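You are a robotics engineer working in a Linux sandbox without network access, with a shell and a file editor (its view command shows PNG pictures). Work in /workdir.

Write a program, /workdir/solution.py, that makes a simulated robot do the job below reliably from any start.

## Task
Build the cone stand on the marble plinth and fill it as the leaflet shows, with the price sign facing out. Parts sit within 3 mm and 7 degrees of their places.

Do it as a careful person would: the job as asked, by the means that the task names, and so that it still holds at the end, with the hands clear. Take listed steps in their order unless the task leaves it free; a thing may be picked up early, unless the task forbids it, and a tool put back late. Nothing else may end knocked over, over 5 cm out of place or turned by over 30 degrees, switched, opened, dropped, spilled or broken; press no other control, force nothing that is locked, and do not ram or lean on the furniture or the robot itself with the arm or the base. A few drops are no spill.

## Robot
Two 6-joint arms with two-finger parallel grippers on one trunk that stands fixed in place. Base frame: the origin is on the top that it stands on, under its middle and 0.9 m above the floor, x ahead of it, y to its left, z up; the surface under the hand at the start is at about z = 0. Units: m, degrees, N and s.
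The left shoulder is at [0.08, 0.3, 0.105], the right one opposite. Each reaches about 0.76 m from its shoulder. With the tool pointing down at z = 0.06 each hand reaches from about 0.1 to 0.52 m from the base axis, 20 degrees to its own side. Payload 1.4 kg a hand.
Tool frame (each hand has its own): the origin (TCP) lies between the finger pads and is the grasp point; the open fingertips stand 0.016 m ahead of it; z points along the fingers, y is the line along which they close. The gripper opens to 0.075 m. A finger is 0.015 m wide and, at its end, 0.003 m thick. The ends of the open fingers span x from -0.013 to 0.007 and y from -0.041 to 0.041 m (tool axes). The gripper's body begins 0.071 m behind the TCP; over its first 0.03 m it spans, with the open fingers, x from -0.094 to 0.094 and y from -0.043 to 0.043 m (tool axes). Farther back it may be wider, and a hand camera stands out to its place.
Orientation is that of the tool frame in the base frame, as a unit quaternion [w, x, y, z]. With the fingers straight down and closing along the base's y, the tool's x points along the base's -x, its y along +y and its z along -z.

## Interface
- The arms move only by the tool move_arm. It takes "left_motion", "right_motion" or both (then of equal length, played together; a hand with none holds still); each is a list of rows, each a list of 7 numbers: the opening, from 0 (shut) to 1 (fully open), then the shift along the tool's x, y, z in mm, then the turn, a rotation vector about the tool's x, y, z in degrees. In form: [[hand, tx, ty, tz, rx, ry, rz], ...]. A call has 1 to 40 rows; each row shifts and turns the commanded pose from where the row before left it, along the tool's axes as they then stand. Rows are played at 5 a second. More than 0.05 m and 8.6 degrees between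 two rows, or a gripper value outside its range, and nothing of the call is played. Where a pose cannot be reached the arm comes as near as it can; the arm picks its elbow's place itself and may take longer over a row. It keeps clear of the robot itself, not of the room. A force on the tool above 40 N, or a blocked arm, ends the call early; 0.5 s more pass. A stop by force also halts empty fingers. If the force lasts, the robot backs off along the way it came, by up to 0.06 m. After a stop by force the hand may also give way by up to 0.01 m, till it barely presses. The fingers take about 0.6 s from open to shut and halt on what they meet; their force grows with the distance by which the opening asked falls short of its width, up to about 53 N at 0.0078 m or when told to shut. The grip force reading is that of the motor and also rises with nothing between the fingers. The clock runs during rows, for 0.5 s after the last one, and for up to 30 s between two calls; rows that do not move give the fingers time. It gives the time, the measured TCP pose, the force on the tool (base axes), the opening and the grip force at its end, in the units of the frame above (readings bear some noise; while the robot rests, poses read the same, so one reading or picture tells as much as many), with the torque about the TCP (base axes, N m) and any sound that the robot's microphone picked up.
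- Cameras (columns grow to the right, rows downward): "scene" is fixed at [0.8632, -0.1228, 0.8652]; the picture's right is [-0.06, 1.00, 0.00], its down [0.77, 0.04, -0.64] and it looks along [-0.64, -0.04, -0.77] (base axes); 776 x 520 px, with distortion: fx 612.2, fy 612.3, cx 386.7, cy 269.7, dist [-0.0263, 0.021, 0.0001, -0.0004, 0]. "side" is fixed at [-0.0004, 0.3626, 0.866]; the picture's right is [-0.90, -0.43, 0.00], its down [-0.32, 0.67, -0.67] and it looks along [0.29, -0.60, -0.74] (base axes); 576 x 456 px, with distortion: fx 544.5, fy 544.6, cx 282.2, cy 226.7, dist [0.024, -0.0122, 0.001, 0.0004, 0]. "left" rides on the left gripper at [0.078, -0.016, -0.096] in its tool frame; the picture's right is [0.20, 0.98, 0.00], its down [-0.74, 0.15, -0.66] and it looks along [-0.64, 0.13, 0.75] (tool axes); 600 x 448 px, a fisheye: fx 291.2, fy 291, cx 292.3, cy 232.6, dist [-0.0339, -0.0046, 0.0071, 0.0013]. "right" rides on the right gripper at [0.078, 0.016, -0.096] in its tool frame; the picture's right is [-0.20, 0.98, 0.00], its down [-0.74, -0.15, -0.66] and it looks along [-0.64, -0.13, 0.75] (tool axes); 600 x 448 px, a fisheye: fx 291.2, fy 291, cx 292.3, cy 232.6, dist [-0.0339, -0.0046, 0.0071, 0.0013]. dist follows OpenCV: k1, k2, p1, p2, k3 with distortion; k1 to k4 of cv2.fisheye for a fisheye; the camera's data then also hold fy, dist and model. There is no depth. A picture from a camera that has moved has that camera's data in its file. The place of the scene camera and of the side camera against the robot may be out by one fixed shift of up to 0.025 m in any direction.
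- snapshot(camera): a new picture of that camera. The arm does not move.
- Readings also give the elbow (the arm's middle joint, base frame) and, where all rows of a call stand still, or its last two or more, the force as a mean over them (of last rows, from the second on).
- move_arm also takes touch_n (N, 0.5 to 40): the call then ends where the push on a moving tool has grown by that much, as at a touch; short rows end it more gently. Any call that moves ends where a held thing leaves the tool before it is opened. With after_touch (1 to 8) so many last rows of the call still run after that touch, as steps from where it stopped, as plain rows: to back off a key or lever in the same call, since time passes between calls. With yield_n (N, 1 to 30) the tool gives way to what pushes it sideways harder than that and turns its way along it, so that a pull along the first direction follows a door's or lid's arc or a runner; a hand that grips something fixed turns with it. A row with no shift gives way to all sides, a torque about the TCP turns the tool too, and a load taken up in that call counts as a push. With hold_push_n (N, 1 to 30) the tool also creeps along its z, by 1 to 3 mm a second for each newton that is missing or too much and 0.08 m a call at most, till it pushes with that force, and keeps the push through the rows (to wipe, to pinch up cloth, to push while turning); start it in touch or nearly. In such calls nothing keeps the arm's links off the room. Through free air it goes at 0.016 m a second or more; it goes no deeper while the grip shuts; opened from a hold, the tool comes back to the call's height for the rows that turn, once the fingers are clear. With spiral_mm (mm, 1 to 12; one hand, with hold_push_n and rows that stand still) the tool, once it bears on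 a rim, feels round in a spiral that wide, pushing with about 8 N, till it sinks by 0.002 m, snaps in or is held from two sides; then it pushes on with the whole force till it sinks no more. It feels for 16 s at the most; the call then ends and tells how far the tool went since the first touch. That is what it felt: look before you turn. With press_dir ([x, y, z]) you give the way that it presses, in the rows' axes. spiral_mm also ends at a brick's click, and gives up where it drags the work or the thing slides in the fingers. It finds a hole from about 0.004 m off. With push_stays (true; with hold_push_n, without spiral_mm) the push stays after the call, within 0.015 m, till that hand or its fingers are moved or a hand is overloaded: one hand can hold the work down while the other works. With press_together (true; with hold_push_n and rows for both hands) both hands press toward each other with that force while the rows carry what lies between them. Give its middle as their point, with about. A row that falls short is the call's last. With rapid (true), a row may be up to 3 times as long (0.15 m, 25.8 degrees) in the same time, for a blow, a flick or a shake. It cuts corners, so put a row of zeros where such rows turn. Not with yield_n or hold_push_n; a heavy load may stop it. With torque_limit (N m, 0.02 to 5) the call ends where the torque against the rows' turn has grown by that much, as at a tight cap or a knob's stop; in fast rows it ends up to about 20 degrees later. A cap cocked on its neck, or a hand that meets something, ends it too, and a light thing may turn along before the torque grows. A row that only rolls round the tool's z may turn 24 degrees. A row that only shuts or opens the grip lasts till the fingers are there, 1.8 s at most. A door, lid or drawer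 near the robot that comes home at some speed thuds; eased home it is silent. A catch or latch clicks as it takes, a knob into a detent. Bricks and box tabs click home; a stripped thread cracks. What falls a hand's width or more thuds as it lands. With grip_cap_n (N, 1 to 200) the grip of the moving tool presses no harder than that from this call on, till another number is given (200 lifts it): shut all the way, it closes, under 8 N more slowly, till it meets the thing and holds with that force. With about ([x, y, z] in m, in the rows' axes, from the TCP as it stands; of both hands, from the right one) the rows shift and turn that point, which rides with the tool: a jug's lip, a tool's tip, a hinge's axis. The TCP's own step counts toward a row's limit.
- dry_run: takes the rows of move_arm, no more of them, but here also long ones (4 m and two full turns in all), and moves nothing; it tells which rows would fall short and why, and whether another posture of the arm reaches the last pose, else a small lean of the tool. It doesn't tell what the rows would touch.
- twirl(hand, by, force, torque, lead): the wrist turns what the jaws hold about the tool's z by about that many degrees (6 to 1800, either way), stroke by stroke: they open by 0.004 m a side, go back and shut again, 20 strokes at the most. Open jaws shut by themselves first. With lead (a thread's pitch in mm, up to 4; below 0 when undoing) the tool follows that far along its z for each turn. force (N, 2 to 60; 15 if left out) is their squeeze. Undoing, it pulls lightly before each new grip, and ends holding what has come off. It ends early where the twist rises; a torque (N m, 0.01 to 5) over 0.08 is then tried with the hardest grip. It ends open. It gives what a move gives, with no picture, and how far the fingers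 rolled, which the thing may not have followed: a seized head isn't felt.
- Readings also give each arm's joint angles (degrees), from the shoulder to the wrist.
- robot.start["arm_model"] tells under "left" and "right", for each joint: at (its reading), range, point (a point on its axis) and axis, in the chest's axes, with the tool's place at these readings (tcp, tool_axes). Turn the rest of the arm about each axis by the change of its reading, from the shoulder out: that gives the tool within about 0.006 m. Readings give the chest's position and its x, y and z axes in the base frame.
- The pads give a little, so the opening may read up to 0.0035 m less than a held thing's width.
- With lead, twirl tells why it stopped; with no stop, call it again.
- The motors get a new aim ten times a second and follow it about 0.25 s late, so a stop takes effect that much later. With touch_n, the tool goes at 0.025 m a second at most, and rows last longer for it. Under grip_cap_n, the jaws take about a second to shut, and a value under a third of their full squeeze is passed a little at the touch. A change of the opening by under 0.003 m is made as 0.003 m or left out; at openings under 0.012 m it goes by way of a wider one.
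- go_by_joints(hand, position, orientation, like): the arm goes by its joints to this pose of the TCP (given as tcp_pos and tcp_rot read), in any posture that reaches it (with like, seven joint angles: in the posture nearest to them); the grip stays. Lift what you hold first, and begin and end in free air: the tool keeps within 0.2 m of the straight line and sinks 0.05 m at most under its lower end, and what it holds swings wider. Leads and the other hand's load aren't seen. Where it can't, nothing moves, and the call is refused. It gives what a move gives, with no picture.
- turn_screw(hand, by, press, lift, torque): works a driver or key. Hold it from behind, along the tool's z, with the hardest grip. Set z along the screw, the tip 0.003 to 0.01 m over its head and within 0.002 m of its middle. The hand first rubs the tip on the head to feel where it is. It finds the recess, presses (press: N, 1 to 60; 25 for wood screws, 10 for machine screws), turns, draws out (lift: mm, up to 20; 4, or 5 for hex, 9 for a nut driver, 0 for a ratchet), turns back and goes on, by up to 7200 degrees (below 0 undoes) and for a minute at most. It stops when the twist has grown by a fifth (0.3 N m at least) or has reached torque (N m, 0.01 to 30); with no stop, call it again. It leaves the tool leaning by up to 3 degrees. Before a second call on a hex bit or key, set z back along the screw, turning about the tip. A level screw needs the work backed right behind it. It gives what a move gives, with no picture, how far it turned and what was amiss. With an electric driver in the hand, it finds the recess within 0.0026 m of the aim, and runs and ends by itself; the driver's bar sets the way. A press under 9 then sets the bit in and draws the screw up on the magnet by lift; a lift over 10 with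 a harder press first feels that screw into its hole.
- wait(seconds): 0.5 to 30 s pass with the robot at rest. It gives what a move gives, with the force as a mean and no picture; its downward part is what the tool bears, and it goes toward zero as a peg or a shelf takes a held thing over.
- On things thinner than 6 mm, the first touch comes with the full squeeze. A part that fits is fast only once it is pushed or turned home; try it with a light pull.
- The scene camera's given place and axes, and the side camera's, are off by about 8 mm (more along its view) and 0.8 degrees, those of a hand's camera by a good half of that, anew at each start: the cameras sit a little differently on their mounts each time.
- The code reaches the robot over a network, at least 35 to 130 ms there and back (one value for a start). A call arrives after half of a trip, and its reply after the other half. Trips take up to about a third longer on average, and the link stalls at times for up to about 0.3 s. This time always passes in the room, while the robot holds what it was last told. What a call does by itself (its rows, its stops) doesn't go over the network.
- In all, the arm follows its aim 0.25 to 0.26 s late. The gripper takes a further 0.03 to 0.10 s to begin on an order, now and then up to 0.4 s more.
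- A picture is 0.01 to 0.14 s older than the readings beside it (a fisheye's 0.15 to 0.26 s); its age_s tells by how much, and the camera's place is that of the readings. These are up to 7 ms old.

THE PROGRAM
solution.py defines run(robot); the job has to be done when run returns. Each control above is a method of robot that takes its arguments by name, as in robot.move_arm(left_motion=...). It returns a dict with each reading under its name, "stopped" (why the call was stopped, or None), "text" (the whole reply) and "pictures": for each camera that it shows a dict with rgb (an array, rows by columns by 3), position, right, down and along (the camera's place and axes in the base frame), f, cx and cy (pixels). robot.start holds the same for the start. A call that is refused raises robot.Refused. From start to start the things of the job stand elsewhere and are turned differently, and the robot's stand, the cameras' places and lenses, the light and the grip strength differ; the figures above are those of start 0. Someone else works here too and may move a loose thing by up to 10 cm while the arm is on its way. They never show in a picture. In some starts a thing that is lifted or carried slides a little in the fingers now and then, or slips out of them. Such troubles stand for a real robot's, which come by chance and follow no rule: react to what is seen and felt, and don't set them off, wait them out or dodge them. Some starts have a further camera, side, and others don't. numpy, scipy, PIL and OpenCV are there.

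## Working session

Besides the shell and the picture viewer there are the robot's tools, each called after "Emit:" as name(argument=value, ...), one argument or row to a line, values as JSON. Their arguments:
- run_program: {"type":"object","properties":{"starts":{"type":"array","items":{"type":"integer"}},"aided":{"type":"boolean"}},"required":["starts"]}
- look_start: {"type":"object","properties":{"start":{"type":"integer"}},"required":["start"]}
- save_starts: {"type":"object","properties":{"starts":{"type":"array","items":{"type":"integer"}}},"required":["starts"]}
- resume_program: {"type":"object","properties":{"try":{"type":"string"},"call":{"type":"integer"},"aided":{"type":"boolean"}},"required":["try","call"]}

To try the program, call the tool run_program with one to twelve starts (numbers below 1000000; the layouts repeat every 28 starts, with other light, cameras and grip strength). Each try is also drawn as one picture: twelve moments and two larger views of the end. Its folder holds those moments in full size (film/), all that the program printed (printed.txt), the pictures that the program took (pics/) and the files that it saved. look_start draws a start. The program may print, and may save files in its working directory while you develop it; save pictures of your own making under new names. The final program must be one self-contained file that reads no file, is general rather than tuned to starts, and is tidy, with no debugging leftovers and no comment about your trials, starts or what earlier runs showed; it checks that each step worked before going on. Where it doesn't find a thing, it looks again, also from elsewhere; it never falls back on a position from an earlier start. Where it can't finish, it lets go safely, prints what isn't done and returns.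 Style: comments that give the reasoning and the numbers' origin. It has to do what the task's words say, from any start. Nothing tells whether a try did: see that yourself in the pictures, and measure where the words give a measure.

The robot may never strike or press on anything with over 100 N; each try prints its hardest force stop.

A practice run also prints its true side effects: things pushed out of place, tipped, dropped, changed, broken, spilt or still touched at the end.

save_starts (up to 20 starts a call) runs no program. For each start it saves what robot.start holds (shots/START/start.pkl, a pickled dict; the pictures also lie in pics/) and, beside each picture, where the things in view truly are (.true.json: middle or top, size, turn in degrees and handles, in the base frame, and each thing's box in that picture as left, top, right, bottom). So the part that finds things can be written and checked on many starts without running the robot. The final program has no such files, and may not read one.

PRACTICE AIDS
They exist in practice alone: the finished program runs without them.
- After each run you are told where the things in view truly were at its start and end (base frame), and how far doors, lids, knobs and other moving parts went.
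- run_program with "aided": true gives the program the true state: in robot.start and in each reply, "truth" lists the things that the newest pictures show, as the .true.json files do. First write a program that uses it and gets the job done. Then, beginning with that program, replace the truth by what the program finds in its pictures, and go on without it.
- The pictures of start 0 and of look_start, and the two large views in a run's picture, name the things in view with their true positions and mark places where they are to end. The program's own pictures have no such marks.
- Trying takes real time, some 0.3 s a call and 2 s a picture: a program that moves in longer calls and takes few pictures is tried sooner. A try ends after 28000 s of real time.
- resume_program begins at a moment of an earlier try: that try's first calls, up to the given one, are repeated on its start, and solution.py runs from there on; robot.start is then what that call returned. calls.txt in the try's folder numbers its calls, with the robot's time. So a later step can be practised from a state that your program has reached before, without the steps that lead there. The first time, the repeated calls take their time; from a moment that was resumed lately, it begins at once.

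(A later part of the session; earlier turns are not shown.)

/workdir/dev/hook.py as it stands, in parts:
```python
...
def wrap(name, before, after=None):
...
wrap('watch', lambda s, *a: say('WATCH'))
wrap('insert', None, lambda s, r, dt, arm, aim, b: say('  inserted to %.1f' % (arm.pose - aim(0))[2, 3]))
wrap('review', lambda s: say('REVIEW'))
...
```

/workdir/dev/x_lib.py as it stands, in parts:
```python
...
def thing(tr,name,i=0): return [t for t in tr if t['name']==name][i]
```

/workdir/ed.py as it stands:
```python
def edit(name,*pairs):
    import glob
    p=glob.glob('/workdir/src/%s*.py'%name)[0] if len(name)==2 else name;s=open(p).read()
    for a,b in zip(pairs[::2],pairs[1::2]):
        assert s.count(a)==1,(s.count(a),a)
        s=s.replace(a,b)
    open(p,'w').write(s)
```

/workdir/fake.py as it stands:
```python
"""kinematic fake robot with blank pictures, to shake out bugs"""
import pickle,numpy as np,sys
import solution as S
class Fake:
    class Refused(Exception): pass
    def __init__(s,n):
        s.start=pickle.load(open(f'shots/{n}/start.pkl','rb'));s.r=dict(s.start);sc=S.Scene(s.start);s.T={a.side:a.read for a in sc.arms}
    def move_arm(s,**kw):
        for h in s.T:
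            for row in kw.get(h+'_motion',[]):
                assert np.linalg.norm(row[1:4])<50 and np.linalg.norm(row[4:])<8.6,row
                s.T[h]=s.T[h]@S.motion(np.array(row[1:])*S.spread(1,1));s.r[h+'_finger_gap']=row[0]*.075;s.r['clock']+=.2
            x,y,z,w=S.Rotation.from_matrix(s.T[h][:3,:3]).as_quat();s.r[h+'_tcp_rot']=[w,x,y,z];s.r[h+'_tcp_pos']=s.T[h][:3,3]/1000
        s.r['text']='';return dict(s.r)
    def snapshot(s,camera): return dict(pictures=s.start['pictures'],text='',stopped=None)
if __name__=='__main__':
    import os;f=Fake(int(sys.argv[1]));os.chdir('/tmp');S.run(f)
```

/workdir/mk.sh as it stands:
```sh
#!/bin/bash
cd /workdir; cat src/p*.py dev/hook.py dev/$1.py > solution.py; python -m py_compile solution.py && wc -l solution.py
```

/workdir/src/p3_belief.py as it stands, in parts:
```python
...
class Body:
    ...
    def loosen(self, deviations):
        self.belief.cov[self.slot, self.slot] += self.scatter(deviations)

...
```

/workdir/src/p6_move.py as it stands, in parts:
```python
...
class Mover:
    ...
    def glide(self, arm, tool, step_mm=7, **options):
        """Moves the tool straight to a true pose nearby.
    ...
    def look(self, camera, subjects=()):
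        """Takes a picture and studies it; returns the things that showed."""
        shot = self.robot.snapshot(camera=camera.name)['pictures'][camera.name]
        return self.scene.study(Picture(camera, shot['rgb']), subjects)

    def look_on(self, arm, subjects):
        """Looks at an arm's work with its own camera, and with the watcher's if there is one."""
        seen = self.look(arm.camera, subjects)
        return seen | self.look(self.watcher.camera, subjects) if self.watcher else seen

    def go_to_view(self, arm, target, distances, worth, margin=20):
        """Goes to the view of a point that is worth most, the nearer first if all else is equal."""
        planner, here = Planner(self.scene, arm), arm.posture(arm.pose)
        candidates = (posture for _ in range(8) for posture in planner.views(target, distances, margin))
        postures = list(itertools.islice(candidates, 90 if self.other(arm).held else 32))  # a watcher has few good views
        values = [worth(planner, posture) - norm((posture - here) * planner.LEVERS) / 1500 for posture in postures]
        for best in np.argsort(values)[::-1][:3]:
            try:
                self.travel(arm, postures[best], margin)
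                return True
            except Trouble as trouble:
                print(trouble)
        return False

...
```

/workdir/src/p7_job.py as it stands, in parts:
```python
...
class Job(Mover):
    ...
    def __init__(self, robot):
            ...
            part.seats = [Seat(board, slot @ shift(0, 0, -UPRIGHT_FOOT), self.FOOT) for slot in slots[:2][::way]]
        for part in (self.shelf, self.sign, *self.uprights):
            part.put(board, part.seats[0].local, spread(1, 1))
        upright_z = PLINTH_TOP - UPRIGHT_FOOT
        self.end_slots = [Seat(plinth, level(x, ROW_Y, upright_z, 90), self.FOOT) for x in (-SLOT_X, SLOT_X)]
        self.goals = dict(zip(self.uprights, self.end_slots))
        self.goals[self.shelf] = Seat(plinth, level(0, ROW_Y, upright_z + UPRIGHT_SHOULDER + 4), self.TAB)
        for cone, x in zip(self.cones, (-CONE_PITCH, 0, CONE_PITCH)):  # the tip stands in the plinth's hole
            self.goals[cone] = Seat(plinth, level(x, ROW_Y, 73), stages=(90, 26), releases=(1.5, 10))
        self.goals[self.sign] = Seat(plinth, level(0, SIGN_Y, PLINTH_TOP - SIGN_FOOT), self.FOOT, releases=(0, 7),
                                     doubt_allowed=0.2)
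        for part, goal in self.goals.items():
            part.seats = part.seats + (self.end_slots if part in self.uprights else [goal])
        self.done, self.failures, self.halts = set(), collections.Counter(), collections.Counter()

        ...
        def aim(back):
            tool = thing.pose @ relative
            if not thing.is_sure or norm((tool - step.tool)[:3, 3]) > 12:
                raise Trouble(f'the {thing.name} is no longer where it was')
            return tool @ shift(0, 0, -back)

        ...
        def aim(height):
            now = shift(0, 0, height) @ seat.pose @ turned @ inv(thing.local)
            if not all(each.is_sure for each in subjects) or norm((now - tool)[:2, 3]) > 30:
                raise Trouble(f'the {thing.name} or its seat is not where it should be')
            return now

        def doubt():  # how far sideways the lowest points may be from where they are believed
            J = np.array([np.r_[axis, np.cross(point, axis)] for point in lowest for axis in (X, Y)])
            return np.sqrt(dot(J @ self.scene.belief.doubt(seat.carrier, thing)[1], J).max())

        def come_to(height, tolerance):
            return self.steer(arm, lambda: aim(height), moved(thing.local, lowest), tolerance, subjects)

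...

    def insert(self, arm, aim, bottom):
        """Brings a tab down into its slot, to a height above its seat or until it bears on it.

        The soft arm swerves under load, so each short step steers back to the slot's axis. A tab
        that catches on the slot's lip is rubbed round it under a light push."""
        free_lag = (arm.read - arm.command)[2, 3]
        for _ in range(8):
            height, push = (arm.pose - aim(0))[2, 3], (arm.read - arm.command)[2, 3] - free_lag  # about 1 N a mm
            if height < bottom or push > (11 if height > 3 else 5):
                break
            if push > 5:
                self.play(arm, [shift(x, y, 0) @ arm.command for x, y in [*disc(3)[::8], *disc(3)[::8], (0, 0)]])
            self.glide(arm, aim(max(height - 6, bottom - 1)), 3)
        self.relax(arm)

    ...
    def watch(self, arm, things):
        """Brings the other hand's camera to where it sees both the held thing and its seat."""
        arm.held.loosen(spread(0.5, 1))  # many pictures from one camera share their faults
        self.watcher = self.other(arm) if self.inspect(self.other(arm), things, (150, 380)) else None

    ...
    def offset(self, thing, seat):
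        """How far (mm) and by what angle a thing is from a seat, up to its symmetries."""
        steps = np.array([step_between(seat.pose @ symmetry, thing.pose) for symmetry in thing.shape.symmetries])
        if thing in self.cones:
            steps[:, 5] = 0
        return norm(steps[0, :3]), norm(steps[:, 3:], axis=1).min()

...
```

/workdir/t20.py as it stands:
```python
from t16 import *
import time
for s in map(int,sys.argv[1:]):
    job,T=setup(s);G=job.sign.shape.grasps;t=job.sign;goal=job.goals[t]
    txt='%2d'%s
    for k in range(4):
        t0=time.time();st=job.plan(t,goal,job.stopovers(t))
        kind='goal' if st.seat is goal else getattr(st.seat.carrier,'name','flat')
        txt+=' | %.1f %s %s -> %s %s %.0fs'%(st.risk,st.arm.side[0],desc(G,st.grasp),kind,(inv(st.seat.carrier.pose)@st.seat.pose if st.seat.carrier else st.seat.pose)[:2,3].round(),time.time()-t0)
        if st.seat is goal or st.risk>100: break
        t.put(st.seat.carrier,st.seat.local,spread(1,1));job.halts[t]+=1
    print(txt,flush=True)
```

```bash
cd /workdir && export OMP_NUM_THREADS=1 OPENBLAS_NUM_THREADS=1 && python - <<'E'
from ed import edit
edit('p7',
"""        seen = self.look(arm.camera, subjects)
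        try:
            for attempt in range(5):
                if subjects and (attempt or thing not in seen or doubt() > seat.doubt_allowed):
                    self.watch(arm, subjects)
                come_to(seat.stages[0], 2)
                come_to(seat.stages[1], 0.7 if seat.depth else 1.5)
                if not seat.depth:
                    self.glide(arm, aim(release), 4)
                    break
                self.insert(arm, aim, release or -5)
                thing.loosen(thing.leeway / 4)
                self.look_on(arm, subjects)
                if self.offset(thing, seat)[0] < release + 3:
                    break
""","""        self.look(arm.camera, subjects)
        try:
            for attempt in range(5):
                for height in seat.stages[:-1]:
                    seen = come_to(height, 2)
                if subjects and (attempt or thing not in seen or doubt() > seat.doubt_allowed):
                    self.watch(arm, subjects)
                come_to(seat.stages[-1], 0.7 if seat.depth else 1.5)
                self.lower(arm, aim, release or -5)
                if not subjects:  # a bare spot cannot be missed
                    break
                thing.loosen(thing.leeway / 4)
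                self.look_on(arm, subjects)
                if self.offset(thing, seat)[0] < release + 3:
                    break
""",
"""    def insert(self, arm, aim, bottom):
        \"\"\"Brings a tab down into its slot, to a height above its seat or until it bears on it.

        The soft arm swerves under load, so each short step steers back to the slot's axis. A tab
        that catches on the slot's lip is rubbed round it under a light push.\"\"\"
""","""    def lower(self, arm, aim, bottom):
        \"\"\"Brings the held thing down to a height above its seat, or until it bears on something.

        The soft arm swerves under load, so each short step steers back to the seat's axis. What
        catches on the lip of its hole is rubbed round it under a light push.\"\"\"
""",
"stages=(90, 26)","stages=(90, 34, 24)")
edit('dev/hook.py',"wrap('insert'","wrap('lower'")
E
cat t16.py t18.py; (python t20.py 0 1 2 3 4 5 6 7 8 9 10 11 12 13 > /tmp/a.txt &  python t20.py 14 15 16 17 18 19 20 21 22 23 24 25 26 27 > /tmp/b.txt; wait; cat /tmp/a.txt /tmp/b.txt)
```

```text
from rp import *
class R: pass
def setup(s,built=True,move=None):
    r=R();r.start=pickle.load(open(f'shots/{s}/start.pkl','rb'));r.Refused=Exception;job=Job(r);T=truth(s)
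    if 'leaflet' not in T:
        for k in (s+28,s-28):
            if os.path.exists(f'shots/{k}') and 'leaflet' in truth(k): T['leaflet']=truth(k)['leaflet']
    b=T['wooden parts board'];T.setdefault('leaflet',dict(centre=[b['centre'][0]+.235,b['centre'][1]+.23],yaw=b['yaw']))
    for t,n in ((job.plinth,'marble plinth'),(job.parts_board,'wooden parts board'),(job.cone_board,'wooden cone board'),(job.leaflet,'leaflet')):
        t.put(None,level(T[n]['centre'][0]*1000,T[n]['centre'][1]*1000,0,T[n]['yaw']),spread(1,1))
    if move is not None: job.plinth.local=shift(*move,0)@job.plinth.local
    if built:
        for p in [*job.uprights,job.shelf,*job.cones]: p.put(job.plinth,job.goals[p].local,spread(1,1));job.done.add(p)
    job.scene.keep_out=[block((200,2000,230),(740,0,115))]
    for a in job.arms:
        a.q=np.array([65 if a.side=='left' else -65,-25,10,-45,0,0])*DEG;a.nudge(0)
    return job,T
def desc(G,g): return '%s%+4.0f%s d%s'%('E' if G.widths[g]>20 else 'F',np.degrees(np.arctan2(G.tools[g][1 if G.widths[g]>20 else 0,2],-G.tools[g][2,2])),'+' if G.tools[g][:2,1].sum()>0 else '-',G.costs[g])
if __name__=='__main__':
  for s in range(28):
    job,T=setup(s);G=job.sign.shape.grasps;txt=''
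    for arm in job.arms:
        m,_,rel=job.prospects(arm,job.sign,job.goals[job.sign],G.tools,G.widths)
        for fam in (G.widths>20,G.widths<20):
            g=np.where(fam,m,-np.inf).argmax();txt+=' | %s %5.1f n%2d %-12s r%d'%(arm.side[0],m[g] if fam[g] else -99,((m>1)&fam).sum(),desc(G,g),rel[g])
    print('%2d'%s,job.goals[job.sign].pose[:2,3].round(),'%4.0f'%T['marble plinth']['yaw'],txt)
"""benchmark of the sign's fit"""
from sh import *
import itertools
cases=pickle.load(open('v/signcases.pkl','rb'));out=[]
for run,grp in itertools.groupby(cases,key=lambda c:c[0]):
    D=readlog(run);L=D['log'];job=newjob(D);S=job.scene;t=job.sign
    for _,n in grp:
        restore(job,L,n,True);c=L[n-1]['kw']['camera'];cam=camera_of(job,c);P=Picture(cam,L[n-1]['r']['pictures'][c]['rgb'])
        if not t.held: t.local=t.local@shift(0,0,-0.6)
        T=inv(cam.pose)@t.pose;eye=inv(T)[:3,3]
        fs=[S.fit(P,t,T@motion(RANDOM.normal(size=6)*spread(1,1)),np.diag(spread(1.5,1.5)**2)) for _ in range(3)]
        if min(f.expected for f in fs)<20: continue
        px=np.array([cam.project(moved(f.pose,t.shape.edges[fs[0].pick,:3])) for f in fs])
        out.append((run[-3:],n,t.held,-eye[1]/norm(eye),norm(eye),np.mean([f.share for f in fs]),np.mean([f.expected for f in fs]),np.sqrt(px.var(0).sum(-1).mean()),np.mean([f.matched for f in fs])))
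    del D,L
pickle.dump(out,open('v/b_%s.pkl'%sys.argv[1],'wb'))
a=np.array([o[2:] for o in out],float)
for name,m in (('front',a[:,1]>.5),('graze',(a[:,1]<=.5)&(a[:,1]>.15)),('edge',abs(a[:,1])<=.15),('back',a[:,1]<-.15)):
    print(name,m.sum(),'share pct',np.percentile(a[m,3],[0,5,25,50]).round(2).tolist(),'exp',np.median(a[m,4]),'scatter px',np.percentile(a[m,5],[50,75,95]).round(2).tolist())
print([(o[0],o[1],round(o[5],2)) for o in sorted(out,key=lambda o:o[5])[:14]])
 0 | 0.1 r E +45- d0.0 -> goal [  0. -40.] 0s
 1 | 0.1 r E +45- d0.0 -> goal [  0. -40.] 0s
 2 | 3.2 r E  +0- d0.0 -> parts board [ 70. -80.] 1s | 0.1 l E +45- d0.0 -> goal [  0. -40.] 0s
 3 | 3.6 r F +15+ d0.0 -> parts board [ 70. -80.] 1s | 0.6 r E  +0+ d0.0 -> goal [ -0. -40.] 0s
 4 | 7.4 r F +30+ d7.5 -> goal [  0. -40.] 0s
 5 | 1.5 r E +30- d3.0 -> goal [ -0. -40.] 0s
 6 | 3.6 r F +15+ d0.0 -> parts board [ 70. -80.] 0s | 0.6 r E  +0+ d0.0 -> goal [  0. -40.] 0s
 7 | 4.6 r F  +0+ d0.0 -> parts board [ 70. 100.] 1s | 1.6 r E  +0+ d0.0 -> goal [  0. -40.] 0s
 8 | 6.6 r F  +0- d0.0 -> parts board [70. 10.] 2s | 3.6 l E +60- d4.75 -> goal [  0. -40.] 0s
 9 | 3.6 r F +15+ d0.0 -> parts board [ 70. -80.] 1s | 0.6 r E  +0+ d0.0 -> goal [  0. -40.] 0s
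10 | 3.6 r F +15+ d0.0 -> parts board [ 70. -80.] 1s | 0.6 r E  +0+ d0.0 -> goal [  0. -40.] 0s
11 | 0.1 r E +45- d0.0 -> goal [  0. -40.] 0s
12 | 1.5 r E +30- d3.0 -> goal [  0. -40.] 0s
13 | 1.5 r E +30- d3.0 -> goal [  0. -40.] 0s
14 | 0.1 r E +45- d0.0 -> goal [  0. -40.] 1s
15 | 3.6 r F +15+ d0.0 -> parts board [ 70. -80.] 1s | 0.6 r E  +0+ d0.0 -> goal [ -0. -40.] 0s
16 | 0.1 r E +45- d0.0 -> goal [  0. -40.] 0s
17 | 0.1 r E +45- d0.0 -> goal [  0. -40.] 0s
18 | 10.4 r E +15- d0.0 -> parts board [ 70. -80.] 0s | 7.4 r F -30- d7.5 -> goal [  0. -40.] 0s
19 | 0.1 r E +45- d0.0 -> goal [  0. -40.] 0s
20 | 3.6 r F +15+ d0.0 -> parts board [ 70. -80.] 1s | 0.6 r E  +0+ d0.0 -> goal [  0. -40.] 0s
21 | 3.5 r F  +0- d0.0 -> parts board [ 70. -80.] 1s | 0.5 l E +45- d0.0 -> goal [  0. -40.] 0s
22 | 3.6 r F +15+ d0.0 -> parts board [ 70. -80.] 1s | 0.6 r E  +0+ d0.0 -> goal [  0. -40.] 0s
23 | 0.1 r E +45- d0.0 -> goal [  0. -40.] 0s
24 | 3.6 r F +15+ d0.0 -> parts board [ 70. -80.] 1s | 0.6 r E  +0+ d0.0 -> goal [  0. -40.] 0s
25 | 3.6 r F +15+ d0.0 -> parts board [ 70. -80.] 1s | 0.6 r E  +0+ d0.0 -> goal [  0. -40.] 0s
26 | 0.1 r E +45- d0.0 -> goal [ -0. -40.] 0s
27 | 3.6 r F +15+ d0.0 -> parts board [ 70. -80.] 1s | 0.6 r E  +0+ d0.0 -> goal [  0. -40.] 0s
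```

```bash
cd /workdir && export OMP_NUM_THREADS=1 OPENBLAS_NUM_THREADS=1 && ./mk.sh m3 && timeout 200 python fake.py 13 2>&1 | tail -8 | cut -c1-200
```

```text
2082 solution.py
   #37 TEXT ['']
#38 121s look r pl?22/170(10)>20/170(11) pabo-17/100(8)>8/80(7) fiup-0/67(0)>0/67(0) seup-9/68(4)>22/43(52) prsi?47/128(10)>48/129(13)
   #39 TEXT ['']
#40 127s look r pl?20/170(7)>21/170(26) sh?40/182(4)>42/182(4) prsi?31/90(2)>44/113(24) reco-0/75(0)>0/73(0)
   #41 TEXT ['']
#42 131s look r pl?52/150(23)>47/145(18) pabo-14/63(10)>15/64(11) cobo-14/156(3)>11/126(3) sh?47/136(53)>25/125(22) fiup-20/66(19)>20/65(17) seup-15/83(11)>20/93(18) reco-0/102(0)>0/102(0) grco-0/85(0
   #43 TEXT ['']
#44 136s look r pl?22/169(9)>22/167(10) pabo-6/65(5)>6/66(6) reco-0/100(0)>0/100(0) grco-0/80(0)>0/79(0)
```

Emit:
run_program(
  starts=[228,237,242,232,243,248],
)

```text
start 228: the program ran to its end; ended at 1275 s after 424 calls; force stops 0; side effects: none; picture: runs/013_start228/film.png
truly, at the start (base frame, m): marble plinth middle [0.264, -0.202, 0.011], turned -56.0 degrees; pink upright middle [0.245, -0.615, 0.054], turned 7.0 degrees; pink upright middle [0.334, -0.605, 0.054], turned 7.0 degrees; white holed shelf middle [0.311, -0.487, 0.028], turned 7.0 degrees; price sign middle [0.423, -0.594, 0.036], turned -83.0 degrees; red snack cone middle [0.51, -0.017, 0.027], turned 111.0 degrees; yellow snack cone middle [0.402, 0.06, 0.027], turned 81.0 degrees; green snack cone middle [0.396, 0.231, 0.027], turned -88.0 degrees; water bottle cap middle [0.382, 0.263, 0.007], turned -90.0 degrees; leaflet middle [0.525, -0.285, 0.133], turned -83.0 degrees; wooden cone board middle [0.42, 0.101, 0.03], turned -89.0 degrees; wooden parts board middle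 [0.316, -0.537, 0.012], turned -83.0 degrees; water bottle middle [0.678, 0.154, 0.106], turned -98.0 degrees; zested lime middle [0.73, -0.41, 0.027], turned -159.0 degrees; small black dish middle [0.755, -0.425, 0.015], turned -90.0 degrees; empty flavouring bottle middle [0.776, -0.402, 0.029], turned -90.0 degrees
truly, at the end (base frame, m): marble plinth middle [0.264, -0.202, 0.011], turned -56.0 degrees; pink upright middle [0.211, -0.099, 0.052], turned 34.0 degrees; pink upright middle [0.34, -0.29, 0.052], turned 34.0 degrees; white holed shelf middle [0.276, -0.195, 0.082], turned -56.0 degrees; price sign middle [0.231, -0.225, 0.034], turned -55.0 degrees; red snack cone middle [0.238, -0.139, 0.075], turned 48.0 degrees; yellow snack cone middle [0.276, -0.195, 0.075], turned -11.0 degrees; green snack cone middle [0.313, -0.25, 0.075], turned -142.0 degrees; wooden parts board middle [0.316, -0.537, 0.012], turned -83.0 degrees
] z [ 0.5  0.  -0.9] w 6.0 tool z [ 0.1 -0.5 -0.9] lift 28
#379 1126s look r prsi+35/40(2)
#382 1130s look r prsi+32/38(1)
#385 1133s look r prsi+30/36(1)
#388 1137s look r prsi+22/24(2) local [10.3 -0.1 35.8] | slid [-0.  0.  0.  0. -0. -0.] sd [0.9 0.9 0.9 0.5 1.  0.9]
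#388 1137s   held gap 4.8 grip 53
#388 1137s plan price sign 3.3 right direct 0s
#388 1137s PLACE price sign goal [ 227.2 -229.9   34.5] release 7
#393 1169s look r pl+22/30(0) prsi+23/24(1) | slid [-0.1 -0.   0.3 -0.   1.4 -0. ] sd [0.9 0.4 1.  0.4 1.2 0.7] at [-0.3 -1.3 29.  -0.3 -0.9  0.1]
#394 1169s look r pl+24/30(0) prsi+22/24(0) | slid [-0.2 -0.   0.5 -0.1  1.7 -0.1] sd [0.8 0.4 0.9 0.3 0.9 0.7] at [-0.3 -1.4 29.2 -0.3 -1.3  0. ]
#394 1169s WATCH
#397 1186s look l pl+58/69(0) prsi+44/49(1) | slid [-0.5  0.3  0.8 -0.2  2.  -0.6] sd [0.9 0.5 1.  0.7 1.2 0.6] at [ 0.1 -1.1 29.6 -0.  -1.6 -0.6]
#401 1190s look r pl+20/26(0) prsi+23/24(0) | slid [-0.6  0.2  0.6 -0.3  2.2 -0.5] sd [0.8 0.4 0.9 0.5 0.8 0.5] at [ 0.4 -0.4 16.2 -0.1 -0.1 -0.3]
#402 1190s look l pl+53/62(1) prsi+37/43(1) | slid [-0.4  0.2  0.4 -0.3  2.1 -0.6] sd [0.8 0.4 0.8 0.4 0.8 0.4] at [ 0.7 -0.5 16.1 -0.  -0.  -0.4]
#405 1195s   inserted to 6.6
#406 1195s look r pl+18/25(0) prsi+21/23(2) | slid [-1.   0.4  0.5 -0.1  3.3 -0.6] sd [0.9 0.4 1.  0.4 1.3 0.4] at [ 1.9 -0.9  6.3 -0.  -1.4  0.4]
#407 1195s look l pl+50/58(1) prsi+28/37(1) | slid [-0.8  0.4  0.1 -0.1  3.1 -0.7] sd [0.8 0.3 1.  0.4 1.2 0.4] at [ 2.1 -1.   6.   0.  -1.2  0.3]
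#412 1214s look r pl+24/33(1) prsi+42/42(1)
#415 1232s look r pl+88/109(4) prsi+119/122(9)
#415 1232s sits price sign True [ 0.2 -0.5  0.1 -0.4 -0.4  0.3]
#415 1232s REVIEW
#417 1238s look r pl+72/91(1)
#420 1252s look r pl+79/88(1)
#423 1267s look r pl+89/104(0)
The stand is built and filled.
right [0.27, -1.18, -1.54, 0.06, -0.72, 0.19] [0.13, -0.04, 0.38, 0.56, -0.74, 4.66] [0.0, 0.05, -0.03, 0.43, 0.69, 0.0] [0.0, -0.0, -0.0, 0.0, 0.0, 0.0] [3.55, 0.93, 3.92, -0.31, -0.27, -0.1]
left [3.11, -6.69, -1.91, 0.01, -1.21, 0.18] [0.13, 0.75, -0.44, 2.21, 0.3, -2.21] [0.0, 0.03, 0.14, 0.34, 0.96, 0.0] [0.0, -0.0, -0.0, 0.0, -0.0, 0.0] [0.04, -3.26, -3.22, -0.29, -0.17, 0.11]
   pl [ 260.2 -207.6    0.2] pabo [ 314.  -542.1   -0.2] cobo [415.1  97.4  -0.1] le [ 521.3 -288.1   -0. ] sh [ 271.7 -199.7   82.3] fiup [ 336.9 -294.8   52.5] seup [ 206.2 -104.7   52.3] prsi [ 226.8 -230.6   34.5] reco [ 233.4 -143.9   73.1] yeco [ 271.6 -200.    73.3] grco [ 309.3 -254.9   72.7]
real 2495 s, cpu 146 s

start 237: the program ran to its end; ended at 1369 s after 366 calls; force stops 0; side effects: none; picture: runs/013_start237/film.png
truly, at the start (base frame, m): marble plinth middle [0.271, -0.113, 0.011], turned -25.0 degrees; pink upright middle [0.225, -0.497, 0.054], turned 0.0 degrees; pink upright middle [0.315, -0.497, 0.054], turned 0.0 degrees; white holed shelf middle [0.305, -0.377, 0.028], turned 0.0 degrees; price sign middle [0.405, -0.496, 0.036], turned -90.0 degrees; red snack cone middle [0.543, 0.082, 0.027], turned 70.0 degrees; yellow snack cone middle [0.344, 0.285, 0.027], turned 39.0 degrees; green snack cone middle [0.4, 0.095, 0.027], turned 124.0 degrees; water bottle cap middle [0.382, 0.312, 0.007], turned -90.0 degrees; wooden cone board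 middle [0.403, 0.155, 0.03], turned -90.0 degrees; leaflet middle [0.54, -0.2, 0.133], turned -90.0 degrees; wooden parts board middle [0.305, -0.427, 0.012], turned -90.0 degrees; water bottle middle [0.678, 0.204, 0.106], turned -98.0 degrees; zested lime middle [0.73, -0.36, 0.027], turned -159.0 degrees; small black dish middle [0.755, -0.375, 0.015], turned -90.0 degrees; empty flavouring bottle middle [0.776, -0.352, 0.029], turned -90.0 degrees
truly, at the end (base frame, m): marble plinth middle [0.271, -0.113, 0.011], turned -25.0 degrees; pink upright middle [0.381, -0.149, 0.052], turned 65.0 degrees; pink upright middle [0.173, -0.051, 0.052], turned 65.0 degrees; white holed shelf middle [0.276, -0.1, 0.082], turned 155.0 degrees; price sign middle [0.405, -0.496, 0.036], turned -90.0 degrees; red snack cone middle [0.659, 0.061, 0.017], turned 20.0 degrees; yellow snack cone middle [0.276, -0.101, 0.075], turned 19.0 degrees; green snack cone middle [0.338, -0.13, 0.075], turned -56.0 degrees; wooden parts board middle [0.305, -0.427, 0.012], turned -90.0 degrees; water bottle cap middle [0.382, 0.312, 0.007], turned -90.0 degrees
.1] sd [0.5 0.4 0.4 0.2 0.3 2.1] at [ 0.5  0.7 35.4 -0.3 -0.1  0.1]
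#327 997s look l pl+42/47(0) grco+76/83(1) | slid [ 0.8 -0.1 -1.7 -0.   3.9  0.1] sd [0.4 0.3 0.3 0.2 0.3 2.1] at [ 0.3 -0.3 22.6  0.1  0.2  0.2]
#333 1005s   inserted to 0.2
#334 1005s look l pl+50/58(0) grco+61/76(1) | slid [ 1.  -0.1 -1.7 -0.   3.3  0.1] sd [0.5 0.4 0.5 0.3 0.5 2.1] at [-0.1 -0.4  0.2  0.5  0.2  0. ]
#337 1009s look l pl+62/69(2) prsi?18/39(0)>22/40(29) grco+69/85(0)
#342 1034s look r pl+82/93(1) grco+51/71(2)
#342 1034s sits green cone True [ 0.  -0.6 -0.3  0.1 -0.  -0. ]
#347 1058s look l reco+90/93(4)
#347 1058s plan red cone inf right direct 22s
#347 !! no good grasp brings the red cone on
#349 1088s look l pl+32/38(0) reco+94/101(2)
#349 1088s plan red cone inf right direct 28s
#349 !! no good grasp brings the red cone on
#351 1123s look l reco+89/92(6)
#351 1123s plan red cone inf right direct 22s
#351 !! no good grasp brings the red cone on
#353 1153s look l pl+78/81(2) seup?26/47(0)>26/46(1) reco+93/99(3)
#353 1153s plan red cone inf right direct 27s
#353 !! no good grasp brings the red cone on
#355 1188s look l reco+79/95(4)
#355 1188s plan red cone inf right direct 28s
#355 !! no good grasp brings the red cone on
#357 1223s look l pl+24/28(1) reco+94/99(3)
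#357 1223s plan red cone inf right direct 25s
#357 !! no good grasp brings the red cone on
#360 1262s look l reco+81/95(4)
#360 1262s plan red cone inf right direct 28s
#360 !! no good grasp brings the red cone on
#362 1296s look l reco+83/99(4)
#362 1296s plan red cone inf right direct 27s
#362 !! no good grasp brings the red cone on
#364 1329s look l reco+79/97(2)
#364 1329s plan red cone inf right direct 27s
#364 !! no good grasp brings the red cone on
Not in place: red cone, price sign
right [10.72, -1.87, -3.29, -0.12, -0.31, -0.77] [-0.53, -0.58, 0.31, 3.85, 2.47, -0.95] [0.0, 0.08, 0.04, 0.48, 0.67, 0.0] [-0.0, -0.0, -0.0, 0.0, 0.0, 0.0] [0.51, -2.09, 0.59, -0.03, 0.51, 0.25]
left [-1.05, 3.41, -1.56, 0.05, -1.06, 0.07] [0.05, 0.61, -0.97, 0.75, -1.04, 2.68] [0.0, 0.03, 0.18, 0.3, 0.75, 0.0] [-0.0, -0.0, 0.0, 0.0, -0.0, 0.0] [3.31, -1.13, 0.79, 0.2, -0.21, -0.25]
   pl [ 265.4 -113.4    0.3] pabo [ 296.8 -428.2   -0.2] cobo [399.7 154.3  -0. ] le [ 533.7 -202.1   -0. ] sh [ 271.2 -101.    82.3] fiup [167.8 -51.3  52.4] seup [ 375.1 -150.5   52.5] prsi [ 397.  -498.6   36.7] reco [653.3  60.6  18.1] yeco [ 270.6 -101.4   73.2] grco [ 332.4 -130.6   73.1] boca [379.2 311.3  -0. ]
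real 2720 s, cpu 405 s

start 242: the program ran to its end; ended at 1321 s after 445 calls; force stops 0; side effects: none; picture: runs/013_start242/film.png
truly, at the start (base frame, m): marble plinth middle [0.183, -0.022, 0.011], turned -87.0 degrees; pink upright middle [0.22, -0.536, 0.054], turned 5.0 degrees; pink upright middle [0.309, -0.528, 0.054], turned 5.0 degrees; white holed shelf middle [0.288, -0.409, 0.028], turned 5.0 degrees; price sign middle [0.399, -0.519, 0.036], turned -85.0 degrees; red snack cone middle [0.423, 0.286, 0.027], turned -38.0 degrees; yellow snack cone middle [0.502, 0.269, 0.027], turned 102.0 degrees; green snack cone middle [0.517, 0.112, 0.027], turned -69.0 degrees; water bottle cap middle [0.382, 0.312, 0.007], turned -90.0 degrees; wooden cone board middle [0.438, 0.159, 0.03], turned -92.0 degrees; wooden parts board middle [0.293, -0.459, 0.012], turned -85.0 degrees; water bottle middle [0.678, 0.204, 0.106], turned -98.0 degrees
truly, at the end (base frame, m): marble plinth middle [0.183, -0.022, 0.011], turned -87.0 degrees; pink upright middle [0.203, -0.135, 0.052], turned 3.0 degrees; pink upright middle [0.191, 0.094, 0.052], turned 3.0 degrees; white holed shelf middle [0.197, -0.021, 0.082], turned 93.0 degrees; price sign middle [0.143, -0.024, 0.034], turned -87.0 degrees; red snack cone middle [0.193, 0.046, 0.075], turned -28.0 degrees; yellow snack cone middle [0.197, -0.021, 0.075], turned -132.0 degrees; green snack cone middle [0.201, -0.088, 0.075], turned -7.0 degrees; wooden parts board middle [0.293, -0.459, 0.012], turned -85.0 degrees; water bottle cap middle [0.382, 0.312, 0.007], turned -90.0 degrees
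truly, parts that move: gas lighter trigger slides from 0 (shut) to 6 (open) mm: -0 at the start, -0 to -0 on the way, -0 at the end
t 28
#396 1140s look r prsi?34/85(2)>43/105(12)>10/73(2601)
#398 1142s look r prsi?45/101(2)>32/105(10)>18/86(3826)
#401 1146s look r prsi+62/99(5)
#404 1151s look r prsi+62/70(1) local [10.8  0.  35.3] | slid [-0.  0. -0. -0.  0.  0.] sd [1.4 0.6 0.8 0.4 0.9 0.4]
#404 1151s   held gap 4.6 grip 56
#404 1151s plan price sign 4.1 right direct 0s
#404 1151s PLACE price sign goal [138.4 -24.6  34.4] release 7
#410 1193s look r pl+38/47(1) prsi+61/67(1) | slid [ 0.3  0.   0.   0.2 -0.3 -0.1] sd [0.8 0.3 0.8 0.3 1.3 0.3] at [ 1.7 -4.1 26.2 -0.6 -1.1  1.1]
#413 1196s look r pl+42/53(4) prsi+64/67(1) | slid [ 0.3  0.1  0.1  0.3 -0.4 -0.1] sd [0.7 0.2 0.7 0.2 1.  0.2] at [ 0.6  2.2 29.9  0.2  0.1 -0.5]
#413 1196s WATCH
#416 1215s look l pl+67/75(4) prsi+113/118(1) | slid [ 0.5  0.2  0.1  0.3 -1.  -0.5] sd [0.4 0.4 0.5 0.5 0.5 0.4] at [ 0.4  2.2 30.4  0.  -0.5 -0.8]
#419 1218s look r pl+38/47(0) prsi+60/67(1) | slid [ 0.4  0.1  0.1  0.4 -0.9 -0.5] sd [0.4 0.3 0.4 0.3 0.5 0.3] at [ 0.  -0.7 16.6 -0.1  0.3  0.2]
#420 1218s look l pl+62/67(0) prsi+113/116(4) | slid [ 0.   0.1  0.3  0.6 -0.4 -0.4] sd [0.3 0.2 0.3 0.3 0.4 0.3] at [ 0.1 -0.8 16.7 -0.2  0.8  0.4]
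#423 1224s   inserted to 5.1
#424 1224s look r pl+38/46(0) prsi+62/67(0) | slid [ 0.1  0.1  0.3  0.5 -0.2 -0.3] sd [0.6 0.2 0.6 0.3 1.1 0.2] at [ 0.1 -0.7  5.  -0.   0.4  0.1]
#425 1224s look l pl+58/62(0) prsi+95/102(1) | slid [-0.2  0.1  0.5  0.5 -0.  -0.3] sd [0.3 0.2 0.4 0.2 0.6 0.2] at [ 0.3 -0.8  5.1  0.   0.6  0.1]
#431 1247s look r pl+37/42(1) prsi+97/111(1)
#433 1255s look r pl+88/104(1) prsi+112/123(4)
#433 1255s sits price sign True [-0.3 -0.4 -0.5 -0.3 -0.2  0.2]
#433 1255s REVIEW
#436 1273s look r pl+73/83(2)
#440 1294s look r pl+74/93(4)
#443 1306s look r pl+48/55(0)
The stand is built and filled.
right [1.6, 3.83, -2.9, -0.13, -1.47, 0.14] [0.1, 0.59, 0.27, 1.13, -0.97, 4.77] [0.0, 0.05, -0.02, 0.32, 0.44, 0.0] [0.0, -0.0, -0.0, -0.0, -0.0, 0.0] [-4.21, -0.38, 16.99, -0.1, 0.42, 0.3]
left [-1.3, -3.19, -2.12, -0.04, -1.32, 0.29] [0.2, 0.48, -0.3, 0.88, -0.44, -2.82] [0.0, 0.06, 0.1, 0.19, 0.72, 0.0] [-0.0, -0.0, -0.0, -0.0, -0.0, -0.0] [-3.01, -3.18, -5.29, -0.57, 0.06, 0.38]
   pl [178.4 -22.6   0.2] pabo [ 289.7 -460.4   -0.1] cobo [434.  159.5  -0. ] le [ 503.1 -212.3   -0. ] sh [192.8 -21.9  82.4] fiup [186.2  93.3  52.3] seup [ 199.2 -136.3   51.9] prsi [138.1 -24.4  34. ] reco [188.2  45.1  72.4] yeco [192.  -22.2  73. ] grco [196.7 -88.6  72.3] boca [377.2 312.4  -0. ]
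real 2499 s, cpu 104 s

start 232: the program ran to its end; ended at 1333 s after 436 calls; force stops 0; side effects: none; picture: runs/013_start232/film.png
truly, at the start (base frame, m): marble plinth middle [0.253, 0.062, 0.011], turned -163.0 degrees; pink upright middle [0.233, -0.315, 0.054], turned 0.0 degrees; pink upright middle [0.323, -0.315, 0.054], turned 0.0 degrees; white holed shelf middle [0.313, -0.195, 0.028], turned 0.0 degrees; price sign middle [0.413, -0.315, 0.036], turned -90.0 degrees; red snack cone middle [0.361, 0.276, 0.027], turned -45.0 degrees; yellow snack cone middle [0.568, 0.371, 0.067], turned -151.0 degrees; green snack cone middle [0.571, 0.306, 0.023], turned -104.0 degrees; wooden cone board middle [0.403, 0.355, 0.03], turned -90.0 degrees; wooden parts board middle [0.313, -0.245, 0.012], turned -90.0 degrees; water bottle cap middle [0.382, 0.512, 0.007], turned -90.0 degrees; water bottle middle [0.678, 0.404, 0.106], turned -98.0 degrees; leaflet middle [0.549, -0.02, 0.133], turned -90.0 degrees; purple mug middle [0.705, -0.39, 0.046], turned 13.0 degrees; small black dish middle [0.755, -0.175, 0.015], turned -90.0 degrees
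truly, at the end (base frame, m): marble plinth middle [0.221, -0.019, 0.011], turned -162.0 degrees; pink upright middle [0.116, -0.069, 0.052], turned 108.0 degrees; pink upright middle [0.335, 0.003, 0.052], turned 108.0 degrees; white holed shelf middle [0.226, -0.033, 0.082], turned 18.0 degrees; price sign middle [0.415, -0.246, 0.022], turned 102.0 degrees; red snack cone middle [0.29, -0.012, 0.075], turned 17.0 degrees; yellow snack cone middle [0.225, -0.032, 0.075], turned 88.0 degrees; green snack cone middle [0.161, -0.055, 0.075], turned 153.0 degrees; water bottle cap middle [0.382, 0.512, 0.007], turned -90.0 degrees; wooden cone board middle [0.403, 0.355, 0.03], turned -90.0 degrees
truly, parts that move: gas lighter trigger slides from 0 (shut) to 6 (open) mm: -0 at the start, -0 to -0 on the way, -0 at the end
e sign 0.9 right direct 0s
#399 1135s PLACE price sign goal [207.8  13.9  34.5] release 7
   #400 TEXT ['stopped in row 23 (right hand): the held thing left the tool; the commanded pose is now the measured one']
#401 !! the price sign slipped out of the fingers
#404 1156s look s pl+53/57(3) grco-24/78(0)>24/76(1)
#406 1164s look r pl+41/42(1) DET[prsi [ 208.4 -336.8   42.7] 49/62]
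#409 1178s look r pl+68/75(1) prsi+29/92(55)>22/27(62)>42/69(651)
#409 1178s plan price sign inf right direct 4s
#409 !! no good grasp brings the price sign on
#412 1194s look r prsi+18/53(17)>43/66(270)
#412 1194s plan price sign inf right direct 4s
#412 !! no good grasp brings the price sign on
#414 1207s look r pl+85/96(1) prsi+43/69(26)>44/65(57)
#414 1207s plan price sign inf right direct 4s
#414 !! no good grasp brings the price sign on
#417 1222s look r prsi+40/54(20)
#417 1222s plan price sign inf right direct 4s
#417 !! no good grasp brings the price sign on
#420 1238s look r pl+22/22(0) prsi+24/55(11)>33/47(60)
#420 1238s plan price sign inf right direct 4s
#420 !! no good grasp brings the price sign on
#424 1264s look r prsi+39/64(34)>43/63(40)
#424 1264s plan price sign inf right direct 4s
#424 !! no good grasp brings the price sign on
#426 1276s look r prsi+42/52(1)
#426 1276s plan price sign inf right direct 4s
#426 !! no good grasp brings the price sign on
#429 1293s look r pl+30/30(1) prsi+35/45(4)
#429 1293s plan price sign inf right direct 4s
#429 !! no good grasp brings the price sign on
#432 1308s look r pl+30/32(1) prsi+41/64(1)
#432 1308s plan price sign inf right direct 3s
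#432 !! no good grasp brings the price sign on
#435 1322s look r pl+84/87(1) prsi+37/55(1)
#435 1322s plan price sign inf right direct 4s
#435 !! no good grasp brings the price sign on
Not in place: price sign
right [-0.95, -2.32, -1.47, -0.23, -1.03, -0.45] [-0.31, 0.43, -0.1, 0.73, 0.19, 1.01] [0.0, 0.04, 0.01, 0.5, 0.64, 0.0] [0.0, -0.0, 0.0, -0.0, -0.0, 0.0] [-0.2, 4.97, -1.63, -0.02, -0.18, -0.05]
left [2.48, -0.73, -2.54, 0.23, -1.33, 0.08] [0.05, 0.58, -0.17, 0.04, -2.57, -1.02] [0.0, 0.05, 0.03, 0.43, 0.76, 0.0] [-0.0, -0.0, 0.0, -0.0, -0.0, 0.0] [-2.9, 2.04, 2.09, -0.3, -0.09, -0.12]
   pl [220.2 -24.2   0.2] pabo [ 309.9 -250.9   -0.2] cobo [406.7 349.4  -0. ] le [548.2 -27.5  -0. ] sh [224.2 -37.5  82.4] fiup [334.4  -2.6  52.6] seup [114.3 -72.7  52.3] prsi [ 194.3 -351.3    5.7] reco [289.5 -16.8  73.3] yeco [223.5 -36.7  73.3] grco [159.6 -59.1  73.1]
real 2514 s, cpu 179 s

start 243: the program ran to its end; ended at 2152 s after 668 calls; force stops 0; side effects: none; picture: runs/013_start243/film.png
truly, at the start (base frame, m): marble plinth middle [0.356, -0.2, 0.011], turned -93.0 degrees; pink upright middle [0.241, -0.593, 0.054], turned 2.0 degrees; pink upright middle [0.331, -0.589, 0.054], turned 2.0 degrees; white holed shelf middle [0.317, -0.47, 0.028], turned 2.0 degrees; price sign middle [0.421, -0.586, 0.036], turned -88.0 degrees; red snack cone middle [0.397, -0.033, 0.024], turned -85.0 degrees; yellow snack cone middle [0.42, 0.088, 0.027], turned 87.0 degrees; green snack cone middle [0.233, 0.286, 0.017], turned -66.0 degrees; water bottle cap middle [0.382, 0.262, 0.007], turned -90.0 degrees; leaflet middle [0.546, -0.286, 0.133], turned -88.0 degrees; wooden cone board middle [0.403, 0.105, 0.03], turned -90.0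 degrees; wooden parts board middle [0.318, -0.52, 0.012], turned -88.0 degrees; water bottle middle [0.678, 0.154, 0.106], turned -98.0 degrees; zested lime middle [0.73, -0.41, 0.027], turned -159.0 degrees; small black dish middle [0.755, -0.425, 0.015], turned -90.0 degrees; empty flavouring bottle middle [0.776, -0.402, 0.029], turned -90.0 degrees
truly, at the end (base frame, m): marble plinth middle [0.356, -0.2, 0.011], turned -93.0 degrees; pink upright middle [0.365, -0.316, 0.052], turned -2.0 degrees; pink upright middle [0.375, -0.086, 0.052], turned -2.0 degrees; white holed shelf middle [0.37, -0.201, 0.082], turned -92.0 degrees; price sign middle [0.316, -0.198, 0.034], turned -92.0 degrees; red snack cone middle [0.372, -0.133, 0.075], turned 87.0 degrees; yellow snack cone middle [0.371, -0.201, 0.075], turned -96.0 degrees; green snack cone middle [0.367, -0.267, 0.075], turned -138.0 degrees; wooden parts board middle [0.318, -0.52, 0.012], turned -88.0 degrees
si+96/106(8)
#616 1968s look r prsi+90/106(1)
#620 1973s look r prsi+94/106(0)
#623 1977s look r prsi+93/106(12) local [11.1 -0.5 14.5] | slid [-0.  0. -0.  0. -0.  0.] sd [0.6 1.1 0.6 0.8 0.4 0.9]
#623 1977s   held gap 57.0 grip 59
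#623 1977s plan price sign 0.1 right direct 0s
#623 1977s PLACE price sign goal [ 312.5 -199.7   34.5] release 0
#628 2007s look r pl+95/96(0) prsi+91/107(6) | slid [-0.3 -0.   0.9 -0.6  1.7 -0.1] sd [0.3 0.7 0.3 1.  0.3 0.7] at [ 1.5 -2.1 29.1  1.7 -0.2 -0.8]
#631 2010s look r pl+91/94(3) prsi+94/110(3) | slid [-0.4 -0.1  1.  -1.1  1.8 -0.2] sd [0.2 0.6 0.2 0.7 0.2 0.6] at [-1.7  0.2 29.9  0.1  0.   0.2]
#631 2010s WATCH
#635 2032s look l pl+83/93(2) prsi+81/96(4) | slid [-0.3 -0.1  1.2 -0.8  1.1  1.6] sd [0.5 0.6 0.4 0.8 0.6 0.7] at [-1.3  0.2 30.2 -0.6 -1.1  1.6]
#639 2036s look r pl+85/95(1) prsi+86/113(2) | slid [-0.7 -0.2  1.3 -0.8  1.6  1.5] sd [0.3 0.5 0.3 0.6 0.3 0.6] at [-0.3 -0.3 17.1  0.4  0.3 -0. ]
#640 2036s look l pl+76/85(0) prsi+86/99(3) | slid [-0.5 -0.2  1.2 -0.6  1.2  1.7] sd [0.3 0.4 0.3 0.6 0.3 0.5] at [-0.3 -0.  17.2  0.   0.3  0.2]
#645 2044s   inserted to 0.0
#646 2044s look r pl+69/70(0) prsi+75/92(5) yeco?34/57(1)>30/59(2) | slid [-1.3 -0.2  1.5 -0.6  1.8  1.9] sd [0.3 0.7 0.3 1.4 0.2 0.5] at [ 0.6  0.2 -0.3  0.8 -0.2 -0.1]
#647 2044s look l pl+64/72(0) prsi+64/76(5) | slid [-0.8 -0.2  1.1 -0.4  0.6  2.1] sd [0.3 0.5 0.3 1.1 0.2 0.4] at [ 0.6  0.5 -0.2 -0.4 -0.2  0.2]
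#653 2070s look r pl+85/91(1) prsi+88/107(1)
#656 2081s look r pl+55/60(2) prsi+109/112(6)
#656 2081s sits price sign True [ 0.2 -0.2 -0.6 -0.9 -0.3 -0.1]
#656 2081s REVIEW
#658 2089s look r pl+52/63(2) reco?32/60(3)>36/60(7)
#661 2108s look r pl+95/107(2)
#665 2129s look r pl+64/74(1)
The stand is built and filled.
right [1.67, 1.15, -2.86, -0.19, -0.71, -0.36] [-0.25, -0.06, -0.17, 1.51, 0.35, 0.92] [0.0, 0.05, 0.04, 0.43, 0.78, 0.0] [-0.0, -0.0, 0.0, -0.0, -0.0, -0.0] [3.06, -4.31, 0.19, -0.62, -0.35, 0.08]
left [2.59, 0.56, -1.29, 0.06, -0.6, -0.37] [-0.26, -0.17, 0.03, 0.28, 0.79, 1.09] [0.0, 0.05, 0.04, 0.35, 0.72, 0.0] [0.0, -0.0, 0.0, -0.0, 0.0, -0.0] [0.19, 3.73, 2.01, -0.42, 0.09, -0.0]
   pl [ 352.5 -201.7    0.3] pabo [ 312.3 -522.4   -0.1] cobo [404.8 107.3  -0.1] le [ 542.4 -289.1   -0. ] sh [ 366.  -202.4   82.3] fiup [372.  -87.4  52. ] seup [ 360.4 -317.7   52.2] prsi [ 312.3 -199.2   34.2] reco [ 369.  -134.4   73. ] yeco [ 366.8 -202.8   72.9] grco [ 362.8 -269.    72.8] boca [382.4 260.   -0. ]
real 3858 s, cpu 194 s

start 248: the program ran to its end; ended at 1198 s after 427 calls; force stops 0; side effects: none; picture: runs/013_start248/film.png
truly, at the start (base frame, m): marble plinth middle [0.298, -0.15, 0.011], turned 123.0 degrees; pink upright middle [0.229, -0.517, 0.054], turned 0.0 degrees; pink upright middle [0.319, -0.517, 0.054], turned 0.0 degrees; white holed shelf middle [0.309, -0.397, 0.028], turned 0.0 degrees; price sign middle [0.409, -0.516, 0.036], turned -90.0 degrees; red snack cone middle [0.348, 0.34, 0.017], turned 56.0 degrees; yellow snack cone middle [0.307, 0.104, 0.027], turned -121.0 degrees; green snack cone middle [0.555, 0.169, 0.067], turned -164.0 degrees; water bottle cap middle [0.394, 0.337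, 0.007], turned -94.0 degrees; wooden cone board middle [0.391, 0.153, 0.03], turned -90.0 degrees; leaflet middle [0.544, -0.22, 0.133], turned -90.0 degrees; wooden parts board middle [0.309, -0.447, 0.012], turned -90.0 degrees; water bottle middle [0.678, 0.204, 0.106], turned -98.0 degrees; small black dish middle [0.755, -0.375, 0.015], turned -90.0 degrees; purple mug middle [0.603, -0.613, 0.046], turned 25.0 degrees; empty flavouring bottle middle [0.776, -0.352, 0.029], turned -90.0 degrees
truly, at the end (base frame, m): marble plinth middle [0.298, -0.15, 0.011], turned 123.0 degrees; pink upright middle [0.348, -0.254, 0.052], turned 33.0 degrees; pink upright middle [0.223, -0.061, 0.052], turned 33.0 degrees; white holed shelf middle [0.286, -0.158, 0.082], turned 123.0 degrees; price sign middle [0.331, -0.128, 0.034], turned 124.0 degrees; red snack cone middle [0.323, -0.214, 0.075], turned -117.0 degrees; yellow snack cone middle [0.287, -0.157, 0.075], turned -162.0 degrees; green snack cone middle [0.248, -0.1, 0.075], turned 64.0 degrees; wooden parts board middle [0.309, -0.447, 0.012], turned -90.0 degrees; water bottle cap middle [0.394, 0.337, 0.007], turned -94.0 degrees
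truly, parts that move: gas lighter trigger slides from 0 (shut) to 6 (open) mm: -0 at the start, -0 to -0 on the way, -0 at the end
.7 0.8 0.5 0.8 0.6]
#386 1050s   held gap 57.0 grip 58
#386 1050s plan price sign 0.4 right direct 0s
#386 1050s PLACE price sign goal [ 324.  -124.4   34.6] release 0
#389 1068s look r pl+23/28(1) prsi?0/8(-1) | slid [ 0.  0.  0. -0. -0. -0.] sd [0.4 1.1 1.3 2.2 0.8 0.6] at [-0.8  0.4 29.  -0.4  0.2 -0.4]
#390 1068s look r pl+22/25(0) prsi?0/8(-1) | slid [ 0.  0.  0. -0. -0. -0.] sd [0.4 1.1 1.3 2.2 0.8 0.6] at [-0.7  0.4 28.9 -0.4  0.2 -0.4]
#390 1068s WATCH
#393 1084s look l pl+86/91(0) prsi+53/61(2) | slid [ 0.5  0.1  0.8  0.2 -2.  -0.7] sd [0.6 0.5 0.5 1.1 0.7 0.6] at [-0.8  0.3 29.7  1.6  0.  -1.1]
#396 1087s look r pl+21/23(0) prsi?0/0(-1) | slid [ 0.5  0.1  0.8  0.2 -2.  -0.7] sd [0.6 0.6 0.6 1.2 0.7 0.6] at [ 0.2 -0.  16.3 -0.2 -0.1  0.3]
#397 1087s look l pl+76/80(0) prsi+46/60(1) | slid [ 0.2  0.1  0.6  0.3 -1.3 -0.8] sd [0.6 0.5 0.4 0.9 0.5 0.5] at [ 0.2  0.1 16.2 -0.8 -0.2  0.2]
#402 1095s   inserted to 0.7
#403 1095s look r pl?13/17(0) prsi?0/0(-1) | slid [ 0.2  0.1  0.6  0.3 -1.3 -0.8] sd [0.6 0.9 0.9 1.9 0.5 0.5] at [ 0.3 -0.1  0.4  0.1 -0.2  0.1]
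#404 1095s look l pl+67/75(1) prsi+37/42(1) | slid [ 0.3  0.1  0.5  0.3 -1.3 -1. ] sd [0.6 0.5 0.5 1.6 0.5 0.4] at [ 0.3 -0.3  0.3  0.1 -0.1 -0.1]
#409 1114s look r pl+27/31(1) prsi?0/3(-1)
#411 1121s look r pl+33/43(0) prsi+92/97(1)
#411 1121s sits price sign True [-0.4  0.2 -0.9 -0.6 -1.2  0.6]
#411 1121s REVIEW
#414 1132s look r pl+57/68(0)
#417 1144s look r pl+60/75(1)
#420 1156s look r pl+74/87(1) yeco?24/53(2)>29/57(4)
#423 1171s look r pl+57/62(1) fiup+29/57(20)>46/63(42)
#423 1171s sits first upright True [ 0.5  1.  -1.   0.4  0.1 -0.2]
#425 1181s look r pl+47/49(3) prsi+96/104(1)
#425 1181s sits price sign True [-0.8  0.1 -1.  -0.2 -0.7  0.6]
The stand is built and filled.
right [-3.84, -1.6, -4.1, -0.28, -1.16, 0.05] [0.03, 0.22, -0.41, 1.02, 1.64, -0.95] [0.0, 0.05, 0.03, 0.44, 0.76, 0.0] [0.0, -0.0, -0.0, -0.0, 0.0, -0.0] [2.34, 1.97, -3.59, 0.21, -0.09, -0.21]
left [5.09, 0.7, -4.32, 0.01, -1.08, 0.05] [0.03, 0.71, 0.16, 3.95, 1.19, -0.32] [0.0, 0.02, -0.02, 0.42, 0.86, 0.0] [0.0, -0.0, -0.0, -0.0, 0.0, 0.0] [-2.5, -1.41, 1.37, -0.42, 0.07, 0.05]
   pl [ 290.5 -146.6    0.3] pabo [ 304.5 -444.1   -0.2] cobo [381.6 157.9  -0.1] le [ 537.8 -215.1    0. ] sh [ 278.7 -154.7   82.4] fiup [215.7 -59.4  51.5] seup [ 342.  -250.2   51.7] prsi [ 324.2 -125.3   33.6] reco [ 315.7 -211.1   73.2] yeco [ 279.9 -153.6   73.2] grco [240.7 -97.3  73.1] boca [382.  342.1  -0. ]
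real 2317 s, cpu 100 s
```

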